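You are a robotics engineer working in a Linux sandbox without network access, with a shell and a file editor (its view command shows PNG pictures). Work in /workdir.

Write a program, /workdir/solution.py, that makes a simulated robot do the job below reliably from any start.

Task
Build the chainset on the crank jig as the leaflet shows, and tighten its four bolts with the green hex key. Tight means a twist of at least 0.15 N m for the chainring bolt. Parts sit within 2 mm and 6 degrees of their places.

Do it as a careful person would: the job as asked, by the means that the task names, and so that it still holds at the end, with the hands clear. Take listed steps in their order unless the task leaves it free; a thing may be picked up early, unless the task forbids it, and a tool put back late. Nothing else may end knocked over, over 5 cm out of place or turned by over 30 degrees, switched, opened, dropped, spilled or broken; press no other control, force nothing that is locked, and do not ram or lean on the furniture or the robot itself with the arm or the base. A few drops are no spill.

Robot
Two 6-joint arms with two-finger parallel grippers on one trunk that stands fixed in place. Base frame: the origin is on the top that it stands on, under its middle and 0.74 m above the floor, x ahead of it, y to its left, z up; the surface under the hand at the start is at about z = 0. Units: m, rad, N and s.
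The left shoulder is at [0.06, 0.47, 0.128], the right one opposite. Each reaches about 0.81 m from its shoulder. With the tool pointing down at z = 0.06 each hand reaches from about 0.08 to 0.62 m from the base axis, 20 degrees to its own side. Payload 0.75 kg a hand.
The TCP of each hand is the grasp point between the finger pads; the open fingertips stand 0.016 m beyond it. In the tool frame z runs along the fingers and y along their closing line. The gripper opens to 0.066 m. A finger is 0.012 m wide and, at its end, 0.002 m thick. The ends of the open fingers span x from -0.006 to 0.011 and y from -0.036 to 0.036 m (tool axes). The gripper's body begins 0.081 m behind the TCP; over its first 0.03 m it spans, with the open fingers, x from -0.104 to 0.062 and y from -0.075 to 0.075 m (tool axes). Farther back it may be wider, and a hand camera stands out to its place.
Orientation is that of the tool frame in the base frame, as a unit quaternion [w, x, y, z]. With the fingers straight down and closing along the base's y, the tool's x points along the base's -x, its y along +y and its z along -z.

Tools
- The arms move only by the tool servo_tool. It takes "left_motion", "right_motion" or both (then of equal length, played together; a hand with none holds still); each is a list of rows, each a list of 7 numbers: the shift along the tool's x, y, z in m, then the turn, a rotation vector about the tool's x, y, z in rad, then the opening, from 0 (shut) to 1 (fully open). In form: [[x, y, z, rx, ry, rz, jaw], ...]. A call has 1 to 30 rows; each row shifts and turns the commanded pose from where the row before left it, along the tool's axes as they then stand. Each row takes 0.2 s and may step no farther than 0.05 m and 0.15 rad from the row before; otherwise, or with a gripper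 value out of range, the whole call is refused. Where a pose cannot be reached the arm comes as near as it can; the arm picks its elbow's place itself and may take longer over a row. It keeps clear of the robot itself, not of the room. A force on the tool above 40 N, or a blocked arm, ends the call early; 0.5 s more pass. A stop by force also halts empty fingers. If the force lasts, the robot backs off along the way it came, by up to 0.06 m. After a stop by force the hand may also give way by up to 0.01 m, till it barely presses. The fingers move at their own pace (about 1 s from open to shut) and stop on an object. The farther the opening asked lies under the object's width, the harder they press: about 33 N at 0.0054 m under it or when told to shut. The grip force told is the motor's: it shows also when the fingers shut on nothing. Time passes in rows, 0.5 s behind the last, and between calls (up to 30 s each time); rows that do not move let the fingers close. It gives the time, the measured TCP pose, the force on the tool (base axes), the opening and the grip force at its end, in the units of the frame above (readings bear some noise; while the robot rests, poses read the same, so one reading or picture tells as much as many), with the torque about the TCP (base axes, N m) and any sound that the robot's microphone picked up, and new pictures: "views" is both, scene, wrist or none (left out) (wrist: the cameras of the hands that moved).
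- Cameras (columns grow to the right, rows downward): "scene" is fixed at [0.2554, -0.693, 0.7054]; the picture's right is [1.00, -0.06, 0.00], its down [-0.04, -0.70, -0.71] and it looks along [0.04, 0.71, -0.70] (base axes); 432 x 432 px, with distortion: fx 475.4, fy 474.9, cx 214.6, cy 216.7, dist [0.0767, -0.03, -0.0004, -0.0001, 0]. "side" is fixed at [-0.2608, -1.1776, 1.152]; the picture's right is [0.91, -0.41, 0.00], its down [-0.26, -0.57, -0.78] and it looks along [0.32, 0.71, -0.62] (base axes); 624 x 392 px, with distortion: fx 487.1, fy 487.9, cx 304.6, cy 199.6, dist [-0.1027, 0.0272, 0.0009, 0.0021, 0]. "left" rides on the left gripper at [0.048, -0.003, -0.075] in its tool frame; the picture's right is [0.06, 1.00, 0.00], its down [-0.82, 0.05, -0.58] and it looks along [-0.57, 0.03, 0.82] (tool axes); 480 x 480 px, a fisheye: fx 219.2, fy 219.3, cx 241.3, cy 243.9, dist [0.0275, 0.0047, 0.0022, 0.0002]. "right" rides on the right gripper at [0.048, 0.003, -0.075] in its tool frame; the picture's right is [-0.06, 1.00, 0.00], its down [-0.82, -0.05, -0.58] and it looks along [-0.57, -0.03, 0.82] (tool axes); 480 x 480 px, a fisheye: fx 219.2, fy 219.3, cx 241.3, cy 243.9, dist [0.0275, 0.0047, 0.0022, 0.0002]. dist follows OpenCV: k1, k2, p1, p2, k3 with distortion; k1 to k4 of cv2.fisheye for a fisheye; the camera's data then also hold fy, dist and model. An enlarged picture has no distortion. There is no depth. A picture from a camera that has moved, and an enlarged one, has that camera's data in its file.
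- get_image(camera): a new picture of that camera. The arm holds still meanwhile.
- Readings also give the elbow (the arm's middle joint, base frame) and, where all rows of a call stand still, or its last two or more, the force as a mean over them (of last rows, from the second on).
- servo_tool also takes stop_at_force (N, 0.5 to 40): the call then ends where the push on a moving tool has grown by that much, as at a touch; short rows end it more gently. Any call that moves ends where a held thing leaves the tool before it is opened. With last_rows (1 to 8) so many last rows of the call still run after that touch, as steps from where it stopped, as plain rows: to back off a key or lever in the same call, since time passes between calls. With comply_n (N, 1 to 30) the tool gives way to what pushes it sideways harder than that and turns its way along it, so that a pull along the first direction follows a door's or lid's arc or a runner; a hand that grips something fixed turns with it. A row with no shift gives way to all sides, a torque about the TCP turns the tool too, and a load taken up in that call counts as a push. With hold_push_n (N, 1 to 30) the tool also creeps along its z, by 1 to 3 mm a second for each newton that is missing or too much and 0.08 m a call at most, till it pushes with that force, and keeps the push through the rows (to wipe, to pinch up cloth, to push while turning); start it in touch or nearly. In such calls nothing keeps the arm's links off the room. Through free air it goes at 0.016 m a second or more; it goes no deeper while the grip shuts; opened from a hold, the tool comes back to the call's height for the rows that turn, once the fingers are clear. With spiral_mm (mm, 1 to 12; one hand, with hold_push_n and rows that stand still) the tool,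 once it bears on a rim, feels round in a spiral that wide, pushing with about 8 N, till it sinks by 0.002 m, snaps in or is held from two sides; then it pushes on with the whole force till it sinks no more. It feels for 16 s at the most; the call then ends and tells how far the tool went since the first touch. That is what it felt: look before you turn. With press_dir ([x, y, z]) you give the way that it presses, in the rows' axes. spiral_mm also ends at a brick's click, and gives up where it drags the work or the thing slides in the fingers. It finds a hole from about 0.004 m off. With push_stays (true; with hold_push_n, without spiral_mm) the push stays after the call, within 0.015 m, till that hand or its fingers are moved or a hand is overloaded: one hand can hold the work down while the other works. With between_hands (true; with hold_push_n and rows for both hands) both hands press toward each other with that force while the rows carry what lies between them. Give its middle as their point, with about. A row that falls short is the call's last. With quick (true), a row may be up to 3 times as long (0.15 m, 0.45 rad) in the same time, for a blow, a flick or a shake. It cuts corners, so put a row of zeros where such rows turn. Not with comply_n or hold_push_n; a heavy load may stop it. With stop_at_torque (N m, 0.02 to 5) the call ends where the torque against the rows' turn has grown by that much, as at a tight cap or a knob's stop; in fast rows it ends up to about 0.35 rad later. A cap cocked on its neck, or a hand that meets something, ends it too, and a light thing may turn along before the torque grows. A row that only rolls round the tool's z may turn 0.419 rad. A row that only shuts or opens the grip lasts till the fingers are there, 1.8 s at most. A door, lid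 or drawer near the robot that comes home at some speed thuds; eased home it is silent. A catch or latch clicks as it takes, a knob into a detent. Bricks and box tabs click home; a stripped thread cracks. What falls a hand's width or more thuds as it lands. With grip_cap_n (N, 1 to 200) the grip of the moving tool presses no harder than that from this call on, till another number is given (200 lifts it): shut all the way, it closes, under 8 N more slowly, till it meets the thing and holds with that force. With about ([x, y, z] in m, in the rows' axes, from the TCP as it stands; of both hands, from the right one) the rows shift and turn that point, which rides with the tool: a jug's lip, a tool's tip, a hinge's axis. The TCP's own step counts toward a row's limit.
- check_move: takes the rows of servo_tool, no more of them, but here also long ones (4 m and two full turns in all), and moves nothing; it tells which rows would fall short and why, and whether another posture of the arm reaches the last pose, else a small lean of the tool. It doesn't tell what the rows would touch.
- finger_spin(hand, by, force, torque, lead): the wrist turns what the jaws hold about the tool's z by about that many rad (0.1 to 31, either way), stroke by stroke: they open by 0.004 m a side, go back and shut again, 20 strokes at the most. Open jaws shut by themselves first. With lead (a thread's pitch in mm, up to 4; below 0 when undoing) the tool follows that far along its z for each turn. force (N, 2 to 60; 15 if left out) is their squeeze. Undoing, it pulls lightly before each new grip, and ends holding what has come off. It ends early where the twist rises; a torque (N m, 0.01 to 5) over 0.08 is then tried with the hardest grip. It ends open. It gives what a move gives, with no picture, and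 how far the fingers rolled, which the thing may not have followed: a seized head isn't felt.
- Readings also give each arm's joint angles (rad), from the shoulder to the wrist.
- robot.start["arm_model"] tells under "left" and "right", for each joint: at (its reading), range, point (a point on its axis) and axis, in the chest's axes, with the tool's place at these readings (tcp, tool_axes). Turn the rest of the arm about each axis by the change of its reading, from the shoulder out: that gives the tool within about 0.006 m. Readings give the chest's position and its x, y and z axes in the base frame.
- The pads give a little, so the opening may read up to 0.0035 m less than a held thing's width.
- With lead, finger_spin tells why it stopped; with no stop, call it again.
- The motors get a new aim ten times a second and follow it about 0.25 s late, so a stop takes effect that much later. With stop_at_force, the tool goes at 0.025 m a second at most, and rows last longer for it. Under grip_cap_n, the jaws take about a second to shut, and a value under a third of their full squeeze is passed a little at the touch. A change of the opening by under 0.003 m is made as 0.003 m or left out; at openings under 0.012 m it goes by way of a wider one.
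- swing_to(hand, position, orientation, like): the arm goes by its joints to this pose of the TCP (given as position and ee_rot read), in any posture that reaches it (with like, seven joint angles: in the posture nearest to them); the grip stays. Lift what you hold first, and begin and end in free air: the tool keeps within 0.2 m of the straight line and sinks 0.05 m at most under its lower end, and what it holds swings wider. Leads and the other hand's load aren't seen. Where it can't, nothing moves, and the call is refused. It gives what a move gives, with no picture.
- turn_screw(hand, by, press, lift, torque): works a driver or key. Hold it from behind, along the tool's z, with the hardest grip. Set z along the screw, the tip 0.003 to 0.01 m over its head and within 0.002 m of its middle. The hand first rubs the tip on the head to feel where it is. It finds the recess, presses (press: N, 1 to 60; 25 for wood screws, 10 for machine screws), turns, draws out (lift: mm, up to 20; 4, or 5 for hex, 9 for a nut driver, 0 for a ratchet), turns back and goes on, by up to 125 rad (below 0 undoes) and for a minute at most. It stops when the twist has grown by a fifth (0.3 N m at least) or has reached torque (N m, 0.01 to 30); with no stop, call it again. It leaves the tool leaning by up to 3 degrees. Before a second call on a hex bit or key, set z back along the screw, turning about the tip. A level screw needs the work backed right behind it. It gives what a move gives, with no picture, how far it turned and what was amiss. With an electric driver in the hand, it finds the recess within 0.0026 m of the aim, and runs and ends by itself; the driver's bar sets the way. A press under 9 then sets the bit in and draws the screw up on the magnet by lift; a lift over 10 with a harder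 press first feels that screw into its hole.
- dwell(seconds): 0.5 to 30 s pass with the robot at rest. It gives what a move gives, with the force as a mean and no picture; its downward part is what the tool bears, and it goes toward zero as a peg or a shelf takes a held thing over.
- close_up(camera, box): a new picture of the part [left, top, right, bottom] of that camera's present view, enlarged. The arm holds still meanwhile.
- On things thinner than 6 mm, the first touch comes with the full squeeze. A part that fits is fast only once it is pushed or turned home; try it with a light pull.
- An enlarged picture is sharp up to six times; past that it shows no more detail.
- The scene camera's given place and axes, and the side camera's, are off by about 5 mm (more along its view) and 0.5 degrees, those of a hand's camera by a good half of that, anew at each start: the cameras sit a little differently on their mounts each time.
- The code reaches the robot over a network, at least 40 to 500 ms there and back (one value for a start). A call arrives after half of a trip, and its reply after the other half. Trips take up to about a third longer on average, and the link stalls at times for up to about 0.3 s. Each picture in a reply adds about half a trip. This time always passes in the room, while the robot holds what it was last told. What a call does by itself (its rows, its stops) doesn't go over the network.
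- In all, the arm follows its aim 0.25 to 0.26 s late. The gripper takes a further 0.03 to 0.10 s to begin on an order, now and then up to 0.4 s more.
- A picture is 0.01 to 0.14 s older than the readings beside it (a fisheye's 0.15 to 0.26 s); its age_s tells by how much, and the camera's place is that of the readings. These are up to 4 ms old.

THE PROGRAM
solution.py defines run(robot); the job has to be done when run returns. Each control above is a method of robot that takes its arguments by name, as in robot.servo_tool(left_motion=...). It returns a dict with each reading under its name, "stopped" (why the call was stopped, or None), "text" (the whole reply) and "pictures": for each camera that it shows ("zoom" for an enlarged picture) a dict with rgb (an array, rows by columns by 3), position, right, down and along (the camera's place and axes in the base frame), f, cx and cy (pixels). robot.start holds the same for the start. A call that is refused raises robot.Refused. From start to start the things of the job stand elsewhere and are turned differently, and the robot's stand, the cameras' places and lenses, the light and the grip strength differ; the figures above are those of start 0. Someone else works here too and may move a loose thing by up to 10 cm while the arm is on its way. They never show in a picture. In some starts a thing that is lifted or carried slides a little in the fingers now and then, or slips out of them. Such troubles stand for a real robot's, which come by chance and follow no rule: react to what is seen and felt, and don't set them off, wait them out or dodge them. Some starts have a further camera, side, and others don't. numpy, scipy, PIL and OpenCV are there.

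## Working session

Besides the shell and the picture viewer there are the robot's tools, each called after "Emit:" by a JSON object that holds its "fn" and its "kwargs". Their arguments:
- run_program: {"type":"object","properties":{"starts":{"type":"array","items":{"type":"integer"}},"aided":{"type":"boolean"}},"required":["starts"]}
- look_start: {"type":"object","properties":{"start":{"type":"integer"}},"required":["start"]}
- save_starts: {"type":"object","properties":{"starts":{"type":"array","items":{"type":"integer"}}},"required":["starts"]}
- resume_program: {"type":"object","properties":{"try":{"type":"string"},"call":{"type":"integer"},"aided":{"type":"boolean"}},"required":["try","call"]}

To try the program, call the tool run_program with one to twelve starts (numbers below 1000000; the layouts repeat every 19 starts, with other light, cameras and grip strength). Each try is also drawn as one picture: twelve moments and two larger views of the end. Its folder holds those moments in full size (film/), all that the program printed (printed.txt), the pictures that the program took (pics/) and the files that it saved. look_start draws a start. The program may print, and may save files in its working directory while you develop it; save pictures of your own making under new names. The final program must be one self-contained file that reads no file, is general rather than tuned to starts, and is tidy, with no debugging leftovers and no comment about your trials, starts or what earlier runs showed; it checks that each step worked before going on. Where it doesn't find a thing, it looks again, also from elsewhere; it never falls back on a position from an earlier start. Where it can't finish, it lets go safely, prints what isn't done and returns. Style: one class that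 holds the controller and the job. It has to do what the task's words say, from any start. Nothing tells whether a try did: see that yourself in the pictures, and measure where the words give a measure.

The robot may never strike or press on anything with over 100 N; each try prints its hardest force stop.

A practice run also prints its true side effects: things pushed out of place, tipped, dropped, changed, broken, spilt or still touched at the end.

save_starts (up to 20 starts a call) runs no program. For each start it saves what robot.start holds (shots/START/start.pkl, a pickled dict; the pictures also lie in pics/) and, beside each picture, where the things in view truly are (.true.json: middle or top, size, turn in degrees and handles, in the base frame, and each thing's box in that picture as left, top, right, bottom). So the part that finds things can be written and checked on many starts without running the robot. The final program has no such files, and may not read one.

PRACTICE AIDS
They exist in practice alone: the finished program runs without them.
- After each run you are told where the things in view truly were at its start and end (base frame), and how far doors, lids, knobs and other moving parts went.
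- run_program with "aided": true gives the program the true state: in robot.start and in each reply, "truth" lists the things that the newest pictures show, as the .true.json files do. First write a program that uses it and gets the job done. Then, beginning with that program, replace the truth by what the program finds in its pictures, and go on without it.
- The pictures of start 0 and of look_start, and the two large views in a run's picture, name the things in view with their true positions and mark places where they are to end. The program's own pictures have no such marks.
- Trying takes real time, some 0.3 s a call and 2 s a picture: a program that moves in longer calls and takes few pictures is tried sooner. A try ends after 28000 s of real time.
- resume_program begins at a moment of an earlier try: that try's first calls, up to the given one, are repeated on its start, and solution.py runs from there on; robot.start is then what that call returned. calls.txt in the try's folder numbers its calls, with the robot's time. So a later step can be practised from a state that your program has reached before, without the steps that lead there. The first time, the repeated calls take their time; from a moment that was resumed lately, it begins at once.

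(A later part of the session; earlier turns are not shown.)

```bash
cd /workdir; cat src/g_move.py src/h_handle.py
```

```text
    # ------------------------------------------------------------ moving

    def ground(self, without=()):
        return terrain(self.bench(without) + self.fixtures())

    def ease(self, arm, tool):
        return leeway(arm.side, self.joints_for(arm, tool))

    def play(self, arm, aims, rest=1):
        """Sends the motors a run of aims (joint angles), a row each."""
        rows, jaw, arm.watching = [], float(arm.jaw / FULL_OPENING), False
        for aim in aims:
            step = six_of(inv(arm.command) @ forward(arm.side, np.clip(aim, JOINT_LOW + 0.02, JOINT_HIGH - 0.02)))
            parts = int(max(norm(step[:3]) / 48, norm(step[3:]) / (0.145 if norm(step[:5]) > 1e-8 else 0.4))) + 1
            for way in [arm.command @ nudge(step * (k + 1) / parts) for k in range(parts)]:
                rows.append((six_of(inv(arm.command) @ way) * np.repeat([0.001, 1], 3)).round(8).tolist() + [jaw])
                arm.command = way
        rows += [[0.0] * 6 + [jaw]] * rest
        for first in range(0, len(rows), 30):
            reply = self.note(self.robot.servo_tool(**{arm.side + '_motion': rows[first:first + 30]}))
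            if reply['stopped'] or 'out of reach' in reply['text']:
                arm.command = read_pose(reply, arm.side)
                raise RuntimeError(f'the {arm.side} arm did not finish a move')

    def steer(self, arm, path, rest=1, free=True):
        """Takes the joints through these readings, with their aims leading by their play and sag.

        The robot's commanded pose drifts from the sum of the rows; where a free move ends tells by how much.
        """
        if not passable(path):
            raise RuntimeError(f'the {arm.side} arm cannot reach a pose on its way')
        aims, turned_at, way = [], arm.joints, np.zeros(6)
        for joints in path:
            going = (np.abs(joints - turned_at) > 0.4 * SCATTER) | ((joints - turned_at) * way > 0)
            way, turned_at = np.where(going, np.sign(joints - turned_at), way), np.where(going, joints, turned_at)
            aims.append(joints + lead(joints, way) + arm.lag * way)
        self.play(arm, aims, rest)
        if free and arm.force < 15:
            short = np.clip(path[-1] - arm.joints, -0.02, 0.02)
            believed = forward(arm.side, aims[-1] - 0.3 * np.abs(way) * short)
            arm.command = believed @ inv(forward(arm.side, aims[-1])) @ arm.command
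            arm.lag = np.clip(arm.lag + 0.1 * way * short, -2 * SCATTER, 2 * SCATTER)

    def set_jaw(self, arm, opening):
        rest = 2 + int(abs(opening - arm.opening) / 12)
        arm.jaw = min(opening, FULL_OPENING)
        self.play(arm, [], rest)

    def within_reach(self, arm, tool):
        """Joint readings for a pose on the way, drawn in or pushed out if it lies too far or too near; or None."""
        foot = self.foot(arm)
        for shift in np.outer(range(50), (3, -2)).ravel():
            pose = frame(shift * unit((foot - tool)[:3, 3] * (1, 1, 0))) @ tool
            joints = self.joints_for(arm, pose)
            if (joints is not None and joints[2] > 0.4 and joints[4] < JOINT_HIGH[4] - 0.03
                    and own_gap(joints, inv(foot) @ pose) > -2):
                return joints
        return None

    def line(self, arm, start, goal, pace):
        step = six_of(inv(start) @ goal)
        count = int(max(norm(step[:3]), 250 * norm(step[3:])) / pace) + 1
        return [self.within_reach(arm, start @ nudge(step * (k + 1) / count)) for k in range(count)]

    def slide(self, arm, goal, pace=10.0, free=True):
        """Moves the tool in a straight line, by `pace` millimetres a row."""
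        self.steer(arm, self.line(arm, self.tool(arm), goal, pace), free=free)

    def sink(self, arm, goal, within, tries, free=False):
        """Takes the tool to a goal's height by the shoulder alone."""
        for _ in range(tries):
            short = (self.tool(arm) - goal)[2, 3]
            if abs(short) > within and arm.force < 20:
                rate = (self.tool(arm, arm.joints + 1e-3 * SHOULDER_ONLY) - self.tool(arm))[2, 3] / 1e-3
                turns = np.linspace(0, short / rate, int(abs(short) / 3) + 3)[1:]
                self.steer(arm, [arm.joints - SHOULDER_ONLY * turn for turn in turns], free=free)

    def twist(self, arm, by, point=(0, 0, 0)):
        """Turns the motors' aim about the tool's z through a point of the tool."""
        turns = np.linspace(0, by, int(abs(by) / 0.39) + 3)[1:]
        self.play(arm, [backward(arm.side, arm.command @ about(point, turn)) for turn in turns])

    def flank(self, arm, joints):
        """Points on the forearm, the hand and its load."""
        links = self.links(arm, joints)
        return np.vstack([apply(links[2], FOREARM_POINTS), apply(links[-1] @ arm.trim, self.bulk(arm)[::2])])

    def bulk(self, arm):
        """Points on the hand and its load, in the tool's frame."""
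        return np.vstack([HAND_POINTS, finger_points(max(arm.opening, arm.jaw)),
                          outline(arm.held, arm.grip) if arm.held else np.zeros((0, 3))])

    def gap(self, arm, joints):
        """The arm's distance from the other one at these readings; less if it is near itself or its joints' ends."""
        other, tool = self.other(arm), inv(self.foot(arm)) @ self.tool(arm, joints)
        return min(cdist(self.flank(arm, joints), self.flank(other, other.joints)).min(),
                   38 + own_gap(joints, tool), 50 + 140 * leeway(arm.side, joints))

    def route(self, arm, goal):
        """A path for the tool and its load to a pose in free air: over the bench, round the mast and the other arm."""
        start, end = self.tool(arm), self.within_reach(arm, goal)
        if end is None:
            return [None]
        step = six_of(inv(start) @ goal)
        count = int(max(norm(step[:3]) / 24, norm(step[3:]) / 0.09, np.abs(end - arm.joints).max() / 0.09)) + 1
        shares = np.linspace(0, 1, 3 * count + 1)
        shares = 0.5 * shares + 0.5 * np.sin(shares * np.pi / 2) ** 2
        direct = [(self.tool(arm, arm.joints + (end - arm.joints) * share), abs(np.sin(np.pi * share)) ** 0.7)
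                  for share in shares]
        heights, points, away = self.ground()[10], self.bulk(arm), np.sign(self.foot(arm)[0, 3])
        best, widest = [None], min(20, self.gap(arm, arm.joints) - 3)
        enough = min(45, self.gap(arm, arm.joints) - 3, self.gap(arm, end) - 3)
        for aside in (0, 70, 140):
            routes = []
            for forth in (0, 50, 110, 180):
                poses = [at(bulge * away * aside, bulge * forth) @ pose for pose, bulge in direct]
                cruise = max(pose[2, 3] + 16 - headroom(heights, apply(pose, points)) for pose in poses)
                routes.append((cruise + 0.3 * forth, [at(z=max(0, cruise - pose[2, 3])) @ pose for pose in poses[::3]]))
            for _, poses in sorted(routes, key=lambda route: route[0]):
                path = self.line(arm, start, poses[0], 15) + [self.within_reach(arm, pose) for pose in poses[1:]]
                path += self.line(arm, poses[-1], self.tool(arm, end), 15)
                gap = min(self.gap(arm, joints) for joints in path) if passable(path) else -np.inf
                if gap > max(widest, enough):
                    return path
                if gap > widest:
                    best, widest = path, gap
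        return best

    def travel(self, arm, goal):
        path = self.route(arm, goal)
        if self.other(arm).watching and not passable(path):
            self.other(arm).watching = False
            self.park(self.other(arm))
            path = self.route(arm, goal)
        self.steer(arm, path)

    def upright(self, arm, point, roll, lean=0.0, carried=(0, 0, 0)):
        """The tool pointing down, rolled against the arm's plane, with one of its points at a place."""
        pose = hand_pose((0, 0, 0), bearing(point - self.foot(arm)[:3, 3]) - roll, lean)
        return frame(point - apply(pose, carried)) @ pose

    def hover(self, point, height, roll=0.0):
        """Brings a free hand's camera to a height, as nearly over a point as it can; gives that arm."""
        heights, options = self.ground()[10], []
        points = np.vstack([HAND_POINTS, finger_points(FULL_OPENING)])
        for arm, back, forth, swing in itertools.product(self.arms.values(), range(-120, 400, 30), (0, 60, -60, 140, -140),
                                                         (0, 0.7, -0.7, 1.6, -1.6)):
            outward = (point - self.foot(arm)[:3, 3]) * (1, 1, 0)
            place = np.r_[point[:2], height] - back * unit(outward) + forth * EY
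            cost = np.hypot(back, forth) + 30 * abs(swing) + 0.1 * norm(self.tool(arm)[:3, 3] - place)
            options += [] if arm.held else [(cost, arm, place, swing)]
        for _, arm, place, swing in sorted(options, key=lambda option: option[0]):
            pose = self.upright(arm, place, roll + swing, 0.1, arm.mount[:3, 3])
            if (self.strain(arm, pose, 0) < 2.5
                    and min(headroom(heights, apply(at(y=y) @ pose, points)) for y in (0, -25)) > 18):
                self.park(self.other(arm))
                arm.jaw = FULL_OPENING
                if passable(self.route(arm, pose)):
                    self.travel(arm, pose)
                    return arm
        raise RuntimeError('no hand finds a place to look from')

    def stand_by(self, arm, point):
        """Brings the hand's camera to where it sees a point from the side, clear of the hand that works there."""
        ground, worker, options = self.ground(), self.other(arm), []
        home, hand = bearing(self.foot(arm)[:3, 3] - point), shifted([finger_shade(worker.opening, 3)], self.tool(worker))
        for side, swing, lean, (out, up) in itertools.product(np.arange(-1.2, 1.3, 0.3), (0.3, -0.3, 0.7, -0.7),
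                                                              (0.65, 0.9, 1.05), ((165, 125), (140, 135))):
            place = point + np.r_[polar(out, home + side), up]
            pose = hand_pose((0, 0, 0), home + side + swing, lean)
            pose = frame(place - (pose @ arm.mount)[:3, 3]) @ pose
            cost = self.strain(arm, pose, 0) + 0.3 * abs(side) + up / 30
            if cost < np.inf and self.sees(arm, pose, [point], 50).all():
                across = abs(unit(place - point) @ self.tool(worker)[:3, 1]) * (worker.held != 'key')
                hidden = hidden_by(shifted(hand, frame(-place)), point - place + np.outer((0, 6, 12), EZ)).sum()
                options.append((cost + 2 * across + hidden + crowding(ground, pose, finger_points(FULL_OPENING)), pose))
        for cost, pose in sorted(options, key=lambda option: option[0]):
            arm.jaw = 30
            if cost < np.inf and self.gap(arm, self.joints_for(arm, pose)) > 50 and passable(self.route(arm, pose)):
                if apart(pose, self.tool(arm), 150) > 12:
                    self.travel(arm, pose)
                arm.watching = True
                return

    def park(self, arm):
        goal = nudge(self.errors[:6]) @ self.base @ PARKED[arm.side]
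        if apart(self.tool(arm), goal, 150) > 40:
            self.travel(arm, goal)

    def settle(self, arm, goal, point, limits, above=0.0, tries=8):
        """Trims the joints till a point of the tool is within `limits` (level, height, tilt, yaw) of its goal.

        The joints stick and slip, so as few as possible are moved. With `above` the tool stays so much short
        of the goal along the way that the shoulder alone would take it.
        """
        weights = 1 / np.array(limits)[[0, 0, 1, 2, 2, 3]]
        for tries_left in range(tries, -1, -1):
            tool = self.tool(arm)
            axes = np.array([link[:3, :3] @ axis for link, axis in zip(self.links(arm, arm.joints), JOINT_AXES)])
            levers = apply(tool, point) - np.array(self.links(arm, arm.joints))[:6, :3, 3]
            slopes = np.c_[np.cross(axes, levers), axes].T
            sinking = slopes[:, 1] / slopes[2, 1]
            miss = np.r_[apply(goal, point) - apply(tool, point), six_of(goal @ inv(tool))[3:]] + above * sinking
            scale = np.diag(weights)
            if above:
                scale[:2, 2] = -weights[:2] * sinking[:2]
            miss, slopes = scale @ miss, scale @ slopes
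            if max(norm(miss[:2]), abs(miss[2]), norm(miss[3:5]), abs(miss[5])) < 1 or not tries_left:
                return bool(tries_left)
            options = []
            for used in list(itertools.product((0, 1), repeat=6))[1:]:
                turns = np.linalg.lstsq(slopes * used, miss, rcond=None)[0]
                options.append((np.sum((miss - slopes @ turns) ** 2) + 0.15 * np.sum((slopes * used * SCATTER) ** 2), turns))
            turns = min(options, key=lambda option: option[0])[1]
            self.steer(arm, [arm.joints + turns])


    # ------------------------------------------------------------ planning

    def strain(self, arm, tool, back):
        """A cost for how hard a pose, and one on the way out of it, is to reach past the mast and the arm itself."""
        cost = 0
        for shift in (0, back)[:1 + bool(back)]:
            pose = frame(shift * np.r_[1.4 * way_out(tool)[:2], 1]) @ tool
            joints = self.joints_for(arm, pose) if tool[2, 2] < 0.3 else None
            ease = leeway(arm.side, joints) + 0.05 * bool(shift)
            if ease > 0.07:
                forearm = np.linspace(SHOULDER[arm.side], apply(inv(self.base) @ pose, -HAND * EZ), 20)
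                ease, gap = min(ease, (norm(forearm[:, :2]).min() - 95) / 100), own_gap(joints, inv(self.foot(arm)) @ pose)
            if ease <= 0.07 or gap < -shift:
                return np.inf
            cost = max(cost, 6 * max(0, 0.4 - ease) + max(0, 24 - gap) / 6 + 0.05 * abs(joints[5]))
        return cost

    def picks(self, name, ground):
        """The ways in which either arm can take a part from where it lies, the best first."""
        kind, pose, found = kind_of(name), self.places[name], []
        for (number, (tool, width, cost)), gap in itertools.product(enumerate(pinches(kind, pose)), (5, 2.5)):
            cost += (5 - gap) / 4 + crowding(ground, tool, finger_points(width + 2 * gap))
            cost += sum(apart(tool, fumble, 30) < 6 for fumble in self.fumbles)
            found += [Record(cost=cost + self.strain(arm, tool, 30), arm=arm, name=name, number=number, tool=tool,
                             grip=grip_of(kind, pose, tool), width=width, gap=gap, from_top=False)
                      for arm in self.arms.values() if cost < np.inf]
        return sorted((pick for pick in found if pick.cost < np.inf), key=lambda pick: pick.cost)

    def placing(self, arm, grip, width, seats, drops, ground, least=np.inf):
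        """The best of the seats for a part that is held so, and how far above it the fingers have to let go."""
        best = Record(cost=least, seat=None, drop=0)
        for seat, extra in seats:
            tool = seat @ inv(grip)
            cost = extra + self.strain(arm, tool, 25) if extra < best.cost else np.inf
            if cost < best.cost:
                squeeze, drop = min((crowding(ground, at(z=drop) @ tool, finger_points(width + 4)) + 0.1 * drop, drop)
                                    for drop in drops)
                if cost + squeeze < best.cost:
                    best = Record(cost=cost + squeeze, seat=seat, drop=drop)
        return best

    def plan(self, name, seats, least=np.inf):
        """The best pick for taking a part from where it lies to one of the seats, or None."""
        ground, best = self.ground({name} - {'crank'}), None
        for pick in self.picks(name, ground)[:300]:
            place = self.placing(pick.arm, pick.grip, pick.width, seats, FITS[kind_of(name)].drops, ground, least - pick.cost)
            if place.seat is not None:
                best, least = pick, pick.cost + place.cost
        return best

    def stopovers(self, name, seats, ground):
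        """Free places, each with a cost, from which a part can be taken straight to one of its seats.

        A small part may be set down there on an edge, to tip over the rest of the way.
        """
        kind = kind_of(name)
        if kind == 'key':
            return []
        if kind in LARGE:
            return [(STANDS[kind] @ at(yaw=k * np.pi / 2), 0) for k in range(4 if kind in RIMS else 1)]
        rest, onward, found = RESTS[kind][0][0], [], []
        for (tool, width, cost), arm in itertools.product(pinches(kind, rest)[:4 * len(LEANS[kind])], self.arms.values()):
            cost += self.placing(arm, grip_of(kind, rest, tool), width, seats, FITS[kind].drops, ground).cost
            onward.append((cost, arm, tool, finger_points(width + 10)))
        onward = sorted(onward, key=lambda way: way[0])[:4]
        for x, y, yaw in itertools.product(range(-140, 141, 40), (5, 30, 55), range(0, 360, 20)):
            spot = at(x, y, BOARD_TOP, yaw * DEG)
            if height_at(ground[10], apply(spot, 1.5 * outline(name, rest))).max() <= BOARD_TOP:
                cost = min(cost + self.strain(arm, spot @ tool, 30) + crowding(ground, spot @ tool, fingers)
                           for cost, arm, tool, fingers in onward)
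                found += [(spot @ frame(7.5 * EX, EY * tilt * DEG) @ at(-7.5) @ rest, cost + tilt / 10) for tilt in (0, 12, 24)]
        return sorted(found, key=lambda seat: seat[1])

    # ------------------------------------------------------------ taking and placing

    def pinch(self, pick):
        """Brings the open fingers round a part from close by, looking at it on the way, and shuts them."""
        arm, name, goal, kind = pick.arm, pick.name, pick.tool, kind_of(pick.name)
        above = min(9, norm((goal - self.foot(arm))[:2, 3]) / 45) if way_out(goal) is EZ else 9
        for back, spread in ((16, (3, 3, 0.5, 0.01, 0.01, 0.06)), (above, (0.7, 0.7, 0.3, 0.01, 0.01, 0.02))):
            self.check_place(arm, name, np.maximum(spread, (kind == 'key') * np.repeat([1.5, 0.02], 3)))
            tools = pinches(kind, self.places[name], pick.from_top)
            goal = tools[pick.number % len(tools)][0]
            if apart(goal, pick.tool, 30) > (14 if kind == 'key' else 8):
                raise RuntimeError(f'{name} has moved')
            arm.jaw = pick.width + 2 * pick.gap
            self.slide(arm, frame(back * way_out(goal)) @ goal)
        if way_out(goal) is EZ:
            self.settle(arm, goal, PADS[:3, 3], (0.9, 3, 0.025, 0.03), above, tries=4)
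            self.sink(arm, at(z=-0.7) @ goal, 1.3, 6, free=True)
        else:
            self.slide(arm, goal, 5)
            self.settle(arm, goal, PADS[:3, 3], (1.2, 1, 0.02, 0.03), tries=4)
        slip = (inv(self.tool(arm) @ PADS) @ goal @ PADS)[:3, 3] * (1, 0, 1)
        self.set_jaw(arm, 0)
        if not pick.width - 4 < arm.opening < pick.width + 2:
            raise RuntimeError(f'the fingers missed {name}')
        arm.held, arm.grip, arm.doubt = name, frame(slip) @ grip_of(kind, self.places.pop(name), goal), GRIP_DOUBT
        self.seated.discard(name)

    def take(self, name, pick):
        """Fetches a part, lifts it and looks at how it is held."""
        if pick is None:
            self.lose(name, self.places[name])
            raise RuntimeError(f'no hand can take {name} where it lies')
        arm = pick.arm
        self.park(self.other(arm))
        arm.jaw = max(pick.width + 2 * pick.gap, 30)
        self.fumbles.append(pick.tool)
        self.travel(arm, frame(42 * way_out(pick.tool)) @ pick.tool)
        self.pinch(pick)
        self.fumbles.pop()
        self.slide(arm, at(z=50 if pick.name == 'key' else 25) @ self.tool(arm), 6)
        self.check_load(arm, self.tool(arm) @ arm.grip)

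    def approach(self, arm, seats, drops, above):
        """Carries the held part to a height over the seat that its grip suits best; gives that placing."""
        for _ in range(4):
            grip = arm.grip
            place = self.placing(arm, grip, arm.opening + 1, seats, drops, self.ground())
            if place.seat is None:
                break
            goal = at(z=above) @ place.seat @ inv(grip)
            if apart(goal, self.tool(arm), 150) > 60:
                self.park(self.other(arm))
                self.travel(arm, goal)
            else:
                self.slide(arm, goal)
            self.check_load(arm, at(z=above - 14) @ place.seat)
            if apart(grip, arm.grip, 30) < 4:
                return place
            seats = [(place.seat, -1), *seats]
        raise RuntimeError(f'{arm.held} lies badly in the fingers')

    def thread(self, arm, mouth, depth, sway):
        """Aims the load at the pose where it enters, bears down and wiggles; true once it has gone `depth` in."""
        fit, press = FITS[kind_of(arm.held)], 3 if arm.held in RIMS else 4.5
        middle = np.mean(fit.bores, 0)
        self.settle(arm, mouth @ inv(arm.grip), apply(arm.grip, middle), fit.aim, above=3.5, tries=5)
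        self.sink(arm, at(z=-press) @ mouth @ inv(arm.grip), 1.5, 2)
        for radius in (0, 1.0, 2.2):
            if radius or sway > 0.1:
                poses = [at(*polar(radius * np.sin(np.pi * t), 6 * np.pi * t), -press)
                         @ about(apply(mouth, middle), sway * np.sin(2 * np.pi * t)) for t in np.linspace(0, 1, 29)]
                self.steer(arm, [self.within_reach(arm, pose @ mouth @ inv(arm.grip)) for pose in poses], free=False)
            miss = apply(inv(mouth) @ self.check_load(arm, mouth, bent=True), fit.bores) - fit.bores
            if norm(miss[:, :2]).max() > 3.5:
                break
            if np.sort(miss[:, 2])[:2].max() < -depth and norm(miss[:, :2]).max() < min(fit.off[0], 2.5):
                return True
        return False

    def fit_on(self, arm, seats):
        """Threads the held part on to what it sits on, and lets it go there; false if it will not go."""
        name, fit = arm.held, FITS[kind_of(arm.held)]
        for _ in range(5):
            place = self.approach(arm, seats, fit.drops, fit.entry + 14)
            seats, mouth = [(place.seat, -1), *seats], at(z=fit.entry) @ place.seat
            self.slide(arm, at(z=5) @ mouth @ inv(arm.grip), 5)
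            if name in BOLTS and not self.other(arm).watching:
                self.stand_by(self.other(arm), mouth[:3, 3])
            self.check_load(arm, mouth)
            if self.thread(arm, mouth, min(1.6, 0.45 * fit.entry), 0.012):
                self.slide(arm, at(z=place.drop - 0.5) @ place.seat @ inv(arm.grip), 3, free=False)
                self.let_go(arm)
                if not self.check_seat(self.other(arm) if self.other(arm).watching else arm, name, place.seat):
                    self.lose(name, place.seat)
                return True
            self.slide(arm, at(z=12) @ self.tool(arm), 5, free=False)
        return False

    def lay_down(self, arm, seats):
        """Sets the held part down on the board: at one of the seats or, failing that, just as it hangs."""
        name, ground, drops = arm.held, self.ground(), (0, 1, 2.5)
        loose = self.placing(arm, arm.grip, arm.opening + 1, seats, drops, ground).seat is None
        if loose:
            points = np.vstack([outline(name, arm.grip), finger_points(arm.opening + 8)])
            tools = [self.upright(arm, np.array([x, y, 0]), roll, carried=apply(arm.grip, MIDDLES[kind_of(name)]))
                     for x, y, roll in itertools.product(range(-240, 241, 40), (30, 60), (0, 1.5, -1.5))]
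            tools = [at(z=1.5 - headroom(ground[10], apply(tool, points))) @ tool for tool in tools]
            goal = min(tools, key=lambda tool: self.strain(arm, tool, 20) + tool[2, 3] / 3)
            self.park(self.other(arm))
            self.travel(arm, at(z=14) @ goal)
        else:
            place = self.approach(arm, seats, drops, 14)
            goal = at(z=place.drop + 0.3) @ place.seat @ inv(arm.grip)
        self.slide(arm, at(z=4) @ goal, 5)
        self.sink(arm, goal, 1, 2)
        self.let_go(arm)
        if loose:
            self.lose(name, self.places[name])
        else:
            self.check_place(arm, name, (5, 5, 1, 0.02, 0.02, 0.06))

    def let_go(self, arm):
        """Opens the fingers as far as there is room, and takes them away."""
        tool, ground = self.tool(arm), self.ground()
        gap = next((gap for gap in (16, 10) if crowding(ground, tool, finger_points(arm.opening + gap)) < 1.5), 6.5)
        self.places[arm.held], arm.held = tool @ arm.grip, None
        self.set_jaw(arm, arm.opening + gap)
        self.slide(arm, frame(24 * way_out(tool)) @ tool, 6)
        self.set_jaw(arm, 46)

    def advance(self, name, seats):
        """Takes a part one step nearer to its seat, from wherever it is; true once it is seen to sit there."""
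        holder, fit, seat = self.holder(name), FITS[kind_of(name)], seats[0][0]
        if holder:
            suits = self.placing(holder, holder.grip, holder.opening + 1, seats, fit.drops, self.ground()).seat is not None
            if suits and self.fit_on(holder, seats):
                return name in self.seated
            if name == 'key':
                self.hand_over(holder)
            else:
                self.lay_down(holder, self.stopovers(name, seats, self.ground()))
        elif name not in self.places:
            middle = apply(seat, MIDDLES[kind_of(name)])
            if norm(self.lost.get(name, RACK) - middle) < fit.entry + 25:
                self.check_seat(self.hover(middle, 230), name, seat)
            if name not in self.places and not self.search([name]):
                raise RuntimeError(f'{name} cannot be found')
        elif name in BOLTS and norm(apply(inv(seat) @ self.places[name], [(0, 0, 0), (0, 0, 18)])[:, :2]).max() < 4:
            self.places[name] = self.places[name] if name in self.seated else seat
            self.seated.add(name)
        elif name not in self.seated:
            ground = self.ground([name])
            self.take(name, self.plan(name, seats, 4 if name in BOLTS else 7)
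                      or self.plan(name, [*seats, *self.stopovers(name, seats, ground)])
                      or next(iter(self.picks(name, ground)), None))
        return name in self.seated

    def back_off(self, arm):
        """Takes the hand a little way out of the work, or sideways where it is up against either arm."""
        tool, options = self.tool(arm), []
        ways = [EZ if arm.held else way_out(tool)] + [np.r_[polar(1, k * np.pi / 4), 0.3] for k in range(8)]
        for k, way in enumerate(ways):
            path = self.line(arm, tool, frame(24 * way) @ tool, 6)
            if passable(path):
                options.append((min(self.gap(arm, path[-1]), 36) - 10 * bool(k), path))
        self.steer(arm, max(options, key=lambda option: option[0], default=(0, [None]))[1], free=False)

    def recover(self):
        """After a mishap: notes what the hands have lost, and takes them clear of the work."""
        for arm in sorted(self.arms.values(), key=lambda arm: bool(arm.held)):
            self.play(arm, [], 2)
            self.places.pop(arm.held, None)
            if arm.held and arm.opening < 4:
                self.lose(arm.held, self.tool(arm) @ arm.grip)
                arm.held = None
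            if not arm.held and arm.jaw < 12:
                self.set_jaw(arm, max(arm.opening + 7, 13))
            if apart(self.tool(arm), self.base @ PARKED[arm.side], 150) > 60:
                self.back_off(arm)

    def persist(self, step, *args):
        """Repeats a step till it tells that its work is done, recovering from mishaps in between."""
        mishaps, cleared = [], 0
        for _ in range(30):
            try:
                if len(mishaps) > cleared:
                    self.recover()
                    cleared = len(mishaps)
                if step(*args):
                    return
            except RuntimeError as mishap:
                mishaps.append(str(mishap))
                if len(mishaps) > 9 or mishaps[-4:] == [str(mishap)] * 4:
                    raise
        raise RuntimeError('it took too many tries')
```

```bash
cd /workdir; cat src/i_bolts.py src/j_job.py src/z_run.py; cat tools/exp_all.py; cat tools/log.py
```

```text
    # ------------------------------------------------------------ bolts and key

    def built(self, without):
        """The terrain as it will be with the rings on the crank."""
        places = {**self.places, **{name: seats_of(kind_of(name), post)[0][0] for name, post in ORDER}}
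        return terrain([piece(name, pose) for name, pose in places.items() if name != without] + self.fixtures())

    def clear_away(self, name):
        """Takes a bolt one step away from where the rings would shut it in; true once it lies clear."""
        ground, seats = self.built(name), seats_of('bolt', BOLTS[name])
        if self.holder(name):
            return self.lay_down(self.holder(name), self.stopovers(name, seats, ground))
        if name not in self.places:
            return not (name in self.lost and self.search([name]))
        now, then = ([pick.cost for pick in self.picks(name, g)] + [np.inf] for g in (self.ground([name]), ground))
        return then[0] <= max(now[0], 1.5) or self.take(name, self.plan(name, self.stopovers(name, seats, ground)))

    def check_height(self, arm, name):
        """Looks at a bolt in its post; gives how far it has yet to go down, and how far it went since the last look."""
        seat = self.places[name]
        pose, score = self.measure(arm, self.look_at(arm, name, seat), name, seat, (0.1, 0.1, 3, 0.01, 0.01, 0.01))
        seen, captive = score > FITS['bolt'].sure, (seat - JIG_HUB)[2, 3] < STACK['bolt'] - 2.5
        if not (seen or captive):
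            self.lose(name, seat)
            raise RuntimeError(f'{name} is no longer in its post')
        gone = (seat - pose)[2, 3] * seen
        self.places[name] = at(z=-gone) @ seat
        return (self.places[name] - JIG_HUB)[2, 3] - BOLT_HOME, gone

    def start_bolt(self, name):
        """Sets a bolt in its post and runs it nearly down with the fingers; true once that is done."""
        if not self.advance(name, seats_of('bolt', BOLTS[name])):
            return False
        arm = self.arms['left']
        self.park(self.other(arm))
        arm.jaw = 24

        def over_head(rise):
            return self.upright(arm, apply(self.places[name], (0, 0, BOLT_SHANK + 2 + TIP_Z + rise)), -2.75)

        self.travel(arm, over_head(22))
        self.check_height(arm, name)
        self.slide(arm, over_head(2), 6)
        for _ in range(14):
            to_go, gone = self.check_height(arm, name)
            down = to_go < (1.3 if gone > 0.3 else 2.5)
            if down:
                break
            turn = min((to_go - 0.7) * 2 * np.pi / PITCH, 5.5)
            self.settle(arm, over_head(0), (0, 0, TIP_Z), (0.9, 1.3, 0.025, 0.15), tries=3)
            self.set_jaw(arm, 10)
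            self.sink(arm, over_head(-1.2), 0.3, 1)
            self.twist(arm, turn)
            self.set_jaw(arm, 22)
            self.twist(arm, -turn)
        self.slide(arm, over_head(22), 6)
        return down

    def hand_over(self, giver):
        """Passes the key, upright, between the right hand at its handle's end and the left hand above it."""
        taker, (left, right) = self.other(giver), self.arms.values()
        options, ground, home = [], self.ground(), bearing((self.foot(right) - self.foot(left))[:3, 3])
        for number, (tool, width, cost) in enumerate(pinches('key', np.eye(4), taker is left)):
            tools = {taker.side: tool, giver.side: inv(giver.grip)}
            if taker is right:
                cost += self.placing(right, inv(tool), width, seats_of('key'), [0], ground).cost
            if tools['left'][:3, 0] @ tools['right'][:3, 3] > 5:
                for x, y, turn in itertools.product(range(-180, 61, 40), (0, 50), (0, 0.3, -0.3, 0.6, -0.6)):
                    key = at(x, y, 100, home + turn - bearing(-tools['right'][:3, 2]))
                    strain = self.strain(left, key @ tools['left'], 45) + sum(
                        self.strain(right, key @ tools['right'] @ at(z=-back), 0) for back in (0, 90))
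                    options.append(Record(cost=cost + strain + abs(turn) / 2, arm=taker, name='key', number=number,
                                          key=key, tool=tool, width=width, gap=8, from_top=taker is left))
        pick = min(options, key=lambda option: option.cost)
        self.park(taker)
        self.travel(giver, pick.key @ inv(giver.grip))
        self.check_load(giver, pick.key)
        self.places['key'] = self.tool(giver) @ giver.grip
        pick.tool, taker.jaw = self.places['key'] @ pick.tool, 40
        aside = {'left': at(-80, 0, 45), 'right': frame(90 * way_out(self.tool(right) if giver is right else pick.tool))}
        self.travel(taker, aside[taker.side] @ pick.tool)
        self.slide(taker, frame(40 * way_out(pick.tool)) @ pick.tool, 15)
        self.pinch(pick)
        giver.held, parting = None, self.tool(giver)
        self.set_jaw(giver, 36)
        self.slide(giver, frame(40 * way_out(parting)) @ parting, 8)
        self.slide(giver, aside[giver.side] @ parting, 15)
        self.park(giver)
        self.measure_grip(taker, taker, self.photo(taker, outline('key', self.tool(taker) @ taker.grip), 20))

    def fetch_key(self):
        """Brings the key one step nearer to the left hand, which alone reaches all four bolts from above."""
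        right = self.arms['right']
        if right.held:
            self.hand_over(right)
        elif 'key' in self.places:
            self.take('key', self.plan('key', seats_of('key')))
        else:
            self.advance('key', seats_of('key'))

    def draw_key(self, name):
        """Eases the key off and draws it out, watching that the chainset does not come up with it."""
        left, right = self.arms.values()
        seat, tip, lowest = self.places[name], left.grip[:3, 3], np.inf

        def bolt_height():
            view = self.photo(right, outline(name, seat), 28)
            return self.measure(right, view, name, seat, (0.5, 0.5, 3, 0.02, 0.02, 0.01))[0][2, 3]

        for _ in range(8):
            for _ in range(6):
                if left.torque > -0.08:
                    self.twist(left, -0.04 - 0.2 * max(left.torque, 0), tip)
            self.twist(left, 0.06, tip)
            low, lowest = self.tool(left), min(lowest, bolt_height())
            self.slide(left, at(z=9.5) @ low, 1.5, free=False)
            if bolt_height() < lowest + 1.2:
                return self.slide(left, at(z=22) @ low, 4, free=False)
            self.slide(left, at(z=-2) @ low, 2, free=False)
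            lowest += 0.3
        raise RuntimeError('the key sticks')

    def tighten(self, name):
        """Sets the key in a bolt and gives it one stroke; true once the bolt is tight."""
        left, right = self.arms.values()
        if not left.held:
            return self.fetch_key()

        def head(rise=0):
            return apply(self.places[name], (0, 0, BOLT_SHANK + BOLT_HEAD + rise))

        def over_head(rise, roll=-2.3):
            return self.upright(left, head(rise), roll, carried=left.grip[:3, 3])

        self.travel(left, over_head(25, 0.6))
        self.stand_by(right, head())
        self.check_height(right, name)
        left.doubt = np.diag([1.5, 1, 2.5, 0.03, 0.05, 0.01]) ** 2
        for rise, roll in ((25, 0.6), (22, -0.9), (18, -2.3), (5, -2.3)):
            self.slide(left, over_head(rise, roll), 30 if rise > 10 else 6)
            self.check_load(left, frame(head()))
        if norm(left.grip[:2, 3]) > 7 or left.grip[2, 3] > KEY_LENGTH + 5:
            return self.hand_over(left)
        if not self.thread(left, over_head(0) @ left.grip, 1.5, 0.6):
            return self.draw_key(name)
        self.sink(left, over_head(-7), 0.5, 1)
        while left.torque < TIGHT and left.joints[5] < 2.7:
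            self.twist(left, 0.3 if left.torque < 0.15 else 0.1, left.grip[:3, 3])
        tight = left.torque >= TIGHT
        self.draw_key(name)
        return tight

    def put_key_back(self):
        left = self.arms['left']
        return self.hand_over(left) if left.held else self.advance('key', seats_of('key'))

    # ------------------------------------------------------------ the job

    def swing_aside(self):
        for side, arm in self.arms.items():
            turn = np.roll(Rotation.from_matrix(PARKED[side][:3, :3]).as_quat(), 1)
            self.note(self.robot.swing_to(hand=side, position=(PARKED[side][:3, 3] / 1000).tolist(), orientation=turn.tolist()))
            arm.command = PARKED[side]

    def get_ready(self):
        """Finds the board, and learns how each arm's readings err."""
        pictures = self.robot.start['pictures']
        if not self.find_board(pictures):
            self.swing_aside()
            pictures = {name: self.robot.get_image(camera=name)['pictures'][name] for name in pictures}
            if not self.find_board(pictures):
                raise RuntimeError('the board is not to be seen')
        for side, arm in self.arms.items():
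            self.take_bearings(arm, view_of(pictures[side]))
        self.swing_aside()
        for side, spots in (('left', ((-200, 0), (-60, 40), (-60, -70))), ('right', ((120, 0), (200, 40), (250, -60)))):
            arm = self.arms[side]
            self.park(self.other(arm))
            arm.jaw, studied = 40, 0
            for spot, roll, lean in zip(spots, (1.4, 0, -1.4), (0.1, 0.4, 0.2)):
                outward = np.r_[unit(spot - self.foot(arm)[:2, 3]), 0]
                poses = [self.upright(arm, np.r_[spot, 150] - back * outward, roll, lean) for back in (0, 40, -40, 80, 120, 160, 200)]
                self.travel(arm, max(poses, key=lambda pose: min(self.ease(arm, pose), 0.1)))
                self.take_bearings(arm, self.photo(arm, self.camera(arm)[:3, 3] * (1, 1, 0), 150))
                studied += studied < 2 and self.study_fingers(arm)

    def find_bolts(self):
        """Looks for the bolts; one that is hidden as yet is looked for again when its turn comes."""
        self.search([name for name in BOLTS if name not in self.places])
        return True

    def check_work(self):
        """Looks from above whether the chainset still sits down on its jig; if not, presses on the crank."""
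        self.seated.discard('crank')
        arm = self.hover(apply(JIG_HUB, MIDDLES['crank']), 230)
        if self.check_seat(arm, 'crank', JIG_HUB):
            return True
        touch = self.upright(arm, apply(JIG_HUB, (110, 0, 12)), 0, carried=(TIP_MIDDLE, 0, TIP_Z))
        self.set_jaw(arm, 4)
        self.travel(arm, at(z=25) @ touch)
        for rise in (-8, 25):
            self.slide(arm, at(z=rise) @ touch, 4, free=False)
        raise RuntimeError('the crank is not seen to sit down on its jig')

    def steps(self):
        """The job in its order: what a step does, its method, and the method's arguments."""
        return [('finding the bolts', self.find_bolts),
                *[(f'laying {name} clear of the jig', self.clear_away, name) for name in BOLTS],
                *[(f'fitting {name}', self.advance, name, seats_of(kind_of(name), post)) for name, post in ORDER],
                *[(f'starting {name}', self.start_bolt, name) for name in BOLTS],
                *[(f'tightening {name}', self.tighten, name) for name in BOLTS],
                ('putting the key back', self.put_key_back),
                ('checking the chainset', self.check_work)]

    def stand_clear(self):
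        """Sets down whatever is still held, and takes both hands away."""
        for arm in sorted(self.arms.values(), key=lambda arm: bool(arm.held)):
            if arm.held:
                self.lay_down(arm, [])
            self.park(arm)
        return True

    def build(self):
        to_do = self.steps()
        try:
            self.get_ready()
            try:
                while to_do:
                    self.persist(*to_do[0][1:])
                    to_do.pop(0)
            finally:
                self.persist(self.stand_clear)
            print('The chainset is built and its four bolts are tight.')
        except (RuntimeError, self.robot.Refused) as trouble:
            print(f'Gave up, as {trouble}. Not done:', ', '.join(step[0] for step in to_do) or 'parking the hands')


def run(robot):
    ChainsetBuilder(robot).build()
def body(robot):
    ChainsetBuilder(robot).build()
# ---- development logging (not part of the final program)
import pickle, time, traceback, sys, os
np.set_printoptions(precision=2, suppress=True, linewidth=200)
LOG, CALLS, LINES, OWNER, DEPTH, CHUNK, CLOCK = [], [0], [], [], [0], [0], [0.0]
D6 = np.repeat([1, 1 / DEG], 3)
def state_of(c, skip):
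    state = {k: v for k, v in vars(c).items() if k not in skip}; keep = [(a.lens.rgb, a.lens.slopes) for a in c.arms.values()]
    for a in c.arms.values(): a.lens.rgb = a.lens.slopes = None
    out = pickle.dumps((CALLS[0], state))
    for a, k in zip(c.arms.values(), keep): a.lens.rgb, a.lens.slopes = k
    return out
_note = ChainsetBuilder.note
def note(self, r): OWNER[:] = [self]; return _note(self, r)
ChainsetBuilder.note = note
def short(x):
    if isinstance(x, (float, np.floating)): return '%.2f' % x
    if isinstance(x, np.ndarray) and x.shape == (4, 4):
        return '<%.1f %.1f %.1f y%.0f t%.1f>' % (*x[:3, 3], bearing(x[:, 0] if abs(x[2, 2]) > .7 else x[:, 2]) / DEG, np.arccos(np.clip(x[2, 2], -1, 1)) / DEG)
    if isinstance(x, Record):
        if hasattr(x, 'side'): return x.side
        if hasattr(x, 'rgb'): return 'pic%d' % x.n
        if hasattr(x, 'number'): return 'pick(%s %s cost %.2f w%.0f gap%.1f tool%s)' % (x.arm.side, x.name, x.cost, x.width, x.gap, short(x.tool))
        if hasattr(x, 'seat'): return 'place(%.2f %s drop %s)' % (x.cost, short(x.seat), x.drop)
    if isinstance(x, dict): return '{}'
    if isinstance(x, np.ndarray) and x.size > 12: return 'arr'
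    if isinstance(x, (list, tuple)): return '(' + ' '.join(short(v) for v in x[:(6 if len(x) <= 6 and not (x and isinstance(x[0], tuple)) else 1)]) + (' ..%d' % len(x) if len(x) > 6 else '') + ')'
    return str(x)
def say(*a):
    LINES.append(f'[{CALLS[0]} {CLOCK[0]:.0f}s] ' + ' ' * DEPTH[0] + ' '.join(short(x) for x in a))
def callers(n=4):
    f = sys._getframe(2); out = []
    while f and len(out) < n:
        if f.f_code.co_name not in ('<listcomp>', '<genexpr>', 'call', 'wrapped'): out.append(f.f_code.co_name)
        f = f.f_back
    return '<'.join(out)
class Spy:
    def __init__(s, robot): s.robot = robot; s.start = robot.start; s.Refused = robot.Refused; s.last = robot.start
    def __getattr__(s, name):
        def call(**kw):
            r = getattr(s.robot, name)(**kw); CALLS[0] += 1
            e = dict(kind=name, n=CALLS[0], by=callers(6), kw={k: v for k, v in kw.items() if 'motion' not in k}, r={k: v for k, v in r.items() if k != 'pictures'})
            for k, p in (r.get('pictures') or {}).items():
                if OWNER: e['state'] = state_of(OWNER[0], ('robot', 'sightings'))
                p['n'] = CALLS[0]
                e['pic'] = {**p, 'rgb': cv2.imencode('.jpg', np.asarray(p['rgb'])[..., ::-1], [1, 96, cv2.IMWRITE_JPEG_SAMPLING_FACTOR, cv2.IMWRITE_JPEG_SAMPLING_FACTOR_444])[1]}
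            if 'left_position' in r: s.last = r
            CLOCK[0] = r.get('clock', CLOCK[0])
            if r.get('stopped'): say('HALT', name, r['stopped'], e['by'])
            LOG.append(e)
            if len(LOG) > 600: dump()
            return r
        return call
_view_of, _match = view_of, match
def view_of(p):
    v = _view_of(p); v.n = p.get('n', 0); return v
def match(view, pieces, screens, pivot, prior, *a, **k):
    m = _match(view, pieces, screens, pivot, prior, *a, **k)
    slim = lambda ps: [(p.name, p.pose, getattr(p.shape, 'opening', None)) for p in ps]
    LOG.append(dict(kind='match', n=view.n, by=callers(), pieces=slim(pieces), screens=slim(screens), pivot=pivot, prior=prior, m=vars(m)))
    say('~match', view.n, callers(1), pieces[0].name if len(pieces) == 1 else len(pieces), 'score', float(m.score), 'n', m.count, 'strain', float(m.strain), m.step * D6)
    return m
_shade = finger_shade
def finger_shade(opening, *a):
    p = _shade(opening, *a); p.shape.opening = opening; return p
def traced(name, after=None):
    f = getattr(ChainsetBuilder, name)
    def wrapped(self, *a, **k):
        n0, t0 = CALLS[0], time.process_time()
        if after is None: say('>' + name, *a, *k.values())
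        DEPTH[0] += 1
        try: out = f(self, *a, **k)
        except RuntimeError as e:
            if not hasattr(e, 'told'): e.told = 1; say('MISHAP', e, 'in', name)
            raise
        finally: DEPTH[0] -= 1
        if after is None and out is not None: say('=' + name, out)
        elif after is True: say(name, *a, *k.values(), '->', out, '(cpu %.1f)' % (time.process_time() - t0))
        elif after: after(self, out, CALLS[0] - n0, *a, **k)
        return out
    setattr(ChainsetBuilder, name, wrapped)
for n in 'search take approach thread fit_on lay_down let_go recover hand_over start_bolt tighten clear_away'.split(): traced(n)
for n in 'plan identify measure check_seat check_load check_height hover find_board travel'.split(): traced(n, True)
traced('stand_by', lambda s, out, n, arm, p: say('stand_by', arm, arm.watching, s.camera(arm)[:3, 3] - p))
traced('measure_grip', lambda s, out, n, arm, w, v: say('grip', w.side, arm.held, six_of(arm.grip) * D6))
traced('twist', lambda s, out, n, arm, by, *a: say('twist', by, 'torque', arm.torque, 'roll', arm.joints[5], s.tool(arm)))
traced('settle', lambda s, out, n, arm, goal, point, *a, **k: say('settle', arm.side, out, n, apply(s.tool(arm), point) - apply(goal, point)))
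traced('sink', lambda s, out, n, arm, goal, *a, **k: say('sink', arm.side, n, (s.tool(arm) - goal)[:3, 3], 'F', s.robot.last[arm.side + '_contact_force']))
traced('set_jaw', lambda s, out, n, arm, o: say('jaw', arm.side, o, '->', arm.opening, 'F', s.robot.last[arm.side + '_grip_force']))
_steer = ChainsetBuilder.steer
def steer(self, arm, path, rest=1, free=True, **k):
    q0, d0 = arm.joints, np.zeros(6)
    _steer(self, arm, path, rest, free, **k)
    LOG.append(dict(kind='steer', n=CALLS[0], side=arm.side, by=callers(1), q0=q0, goal=path[-1], q=arm.joints, aim=backward(arm.side, arm.command), droop=d0, lag=arm.lag, free=free, held=arm.held, len=len(path)))
ChainsetBuilder.steer = steer
def checkpoint(c, tag):
    open(f'ck_{CALLS[0]:04d}.pkl', 'wb').write(state_of(c, ('robot',))); say('CHECKPOINT', tag)
_persist = ChainsetBuilder.persist
def persist(self, step, *args):
    self.step_no = getattr(self, 'step_no', -1) + 1
    checkpoint(self, '%d %s' % (self.step_no, ([s[0] for s in self.steps()] + ['end'] * 9)[self.step_no])); return _persist(self, step, *args)
ChainsetBuilder.persist = persist
def restore(robot, pattern):
    import glob
    off = lambda state: max(np.abs(a.joints - read_joints(robot.start, h)).max() for h, a in state['arms'].items())
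    f, (n, state) = min([(f, pickle.load(open(f, 'rb'))) for f in glob.glob(pattern)], key=lambda t: off(t[1][1]))
    c = ChainsetBuilder.__new__(ChainsetBuilder); vars(c).update(state); c.robot = robot; CALLS[0] = n; say('RESTORED', f, 1e3 * off(state))
    c.note(robot.start); return c
def carry_on(c, count=99):
    first = c.step_no; c.step_no -= 1
    try:
        for s in c.steps()[first:first + count]: c.persist(*s[1:])
    finally: c.persist(c.stand_clear)
def dump():
    pickle.dump(LOG, open('log%02d.pkl' % CHUNK[0], 'wb')); CHUNK[0] += 1; LOG.clear(); open('trace.txt', 'w').write('\n'.join(LINES) + '\n')
def run(robot):
    t0 = time.time()
    try: body(Spy(robot))
    except Exception: traceback.print_exc(limit=-3); LINES.append(traceback.format_exc())
    dump(); print('real %.0f cpu %.0f mishaps %d' % (time.time() - t0, time.process_time(), sum('MISHAP' in l for l in LINES)))
```

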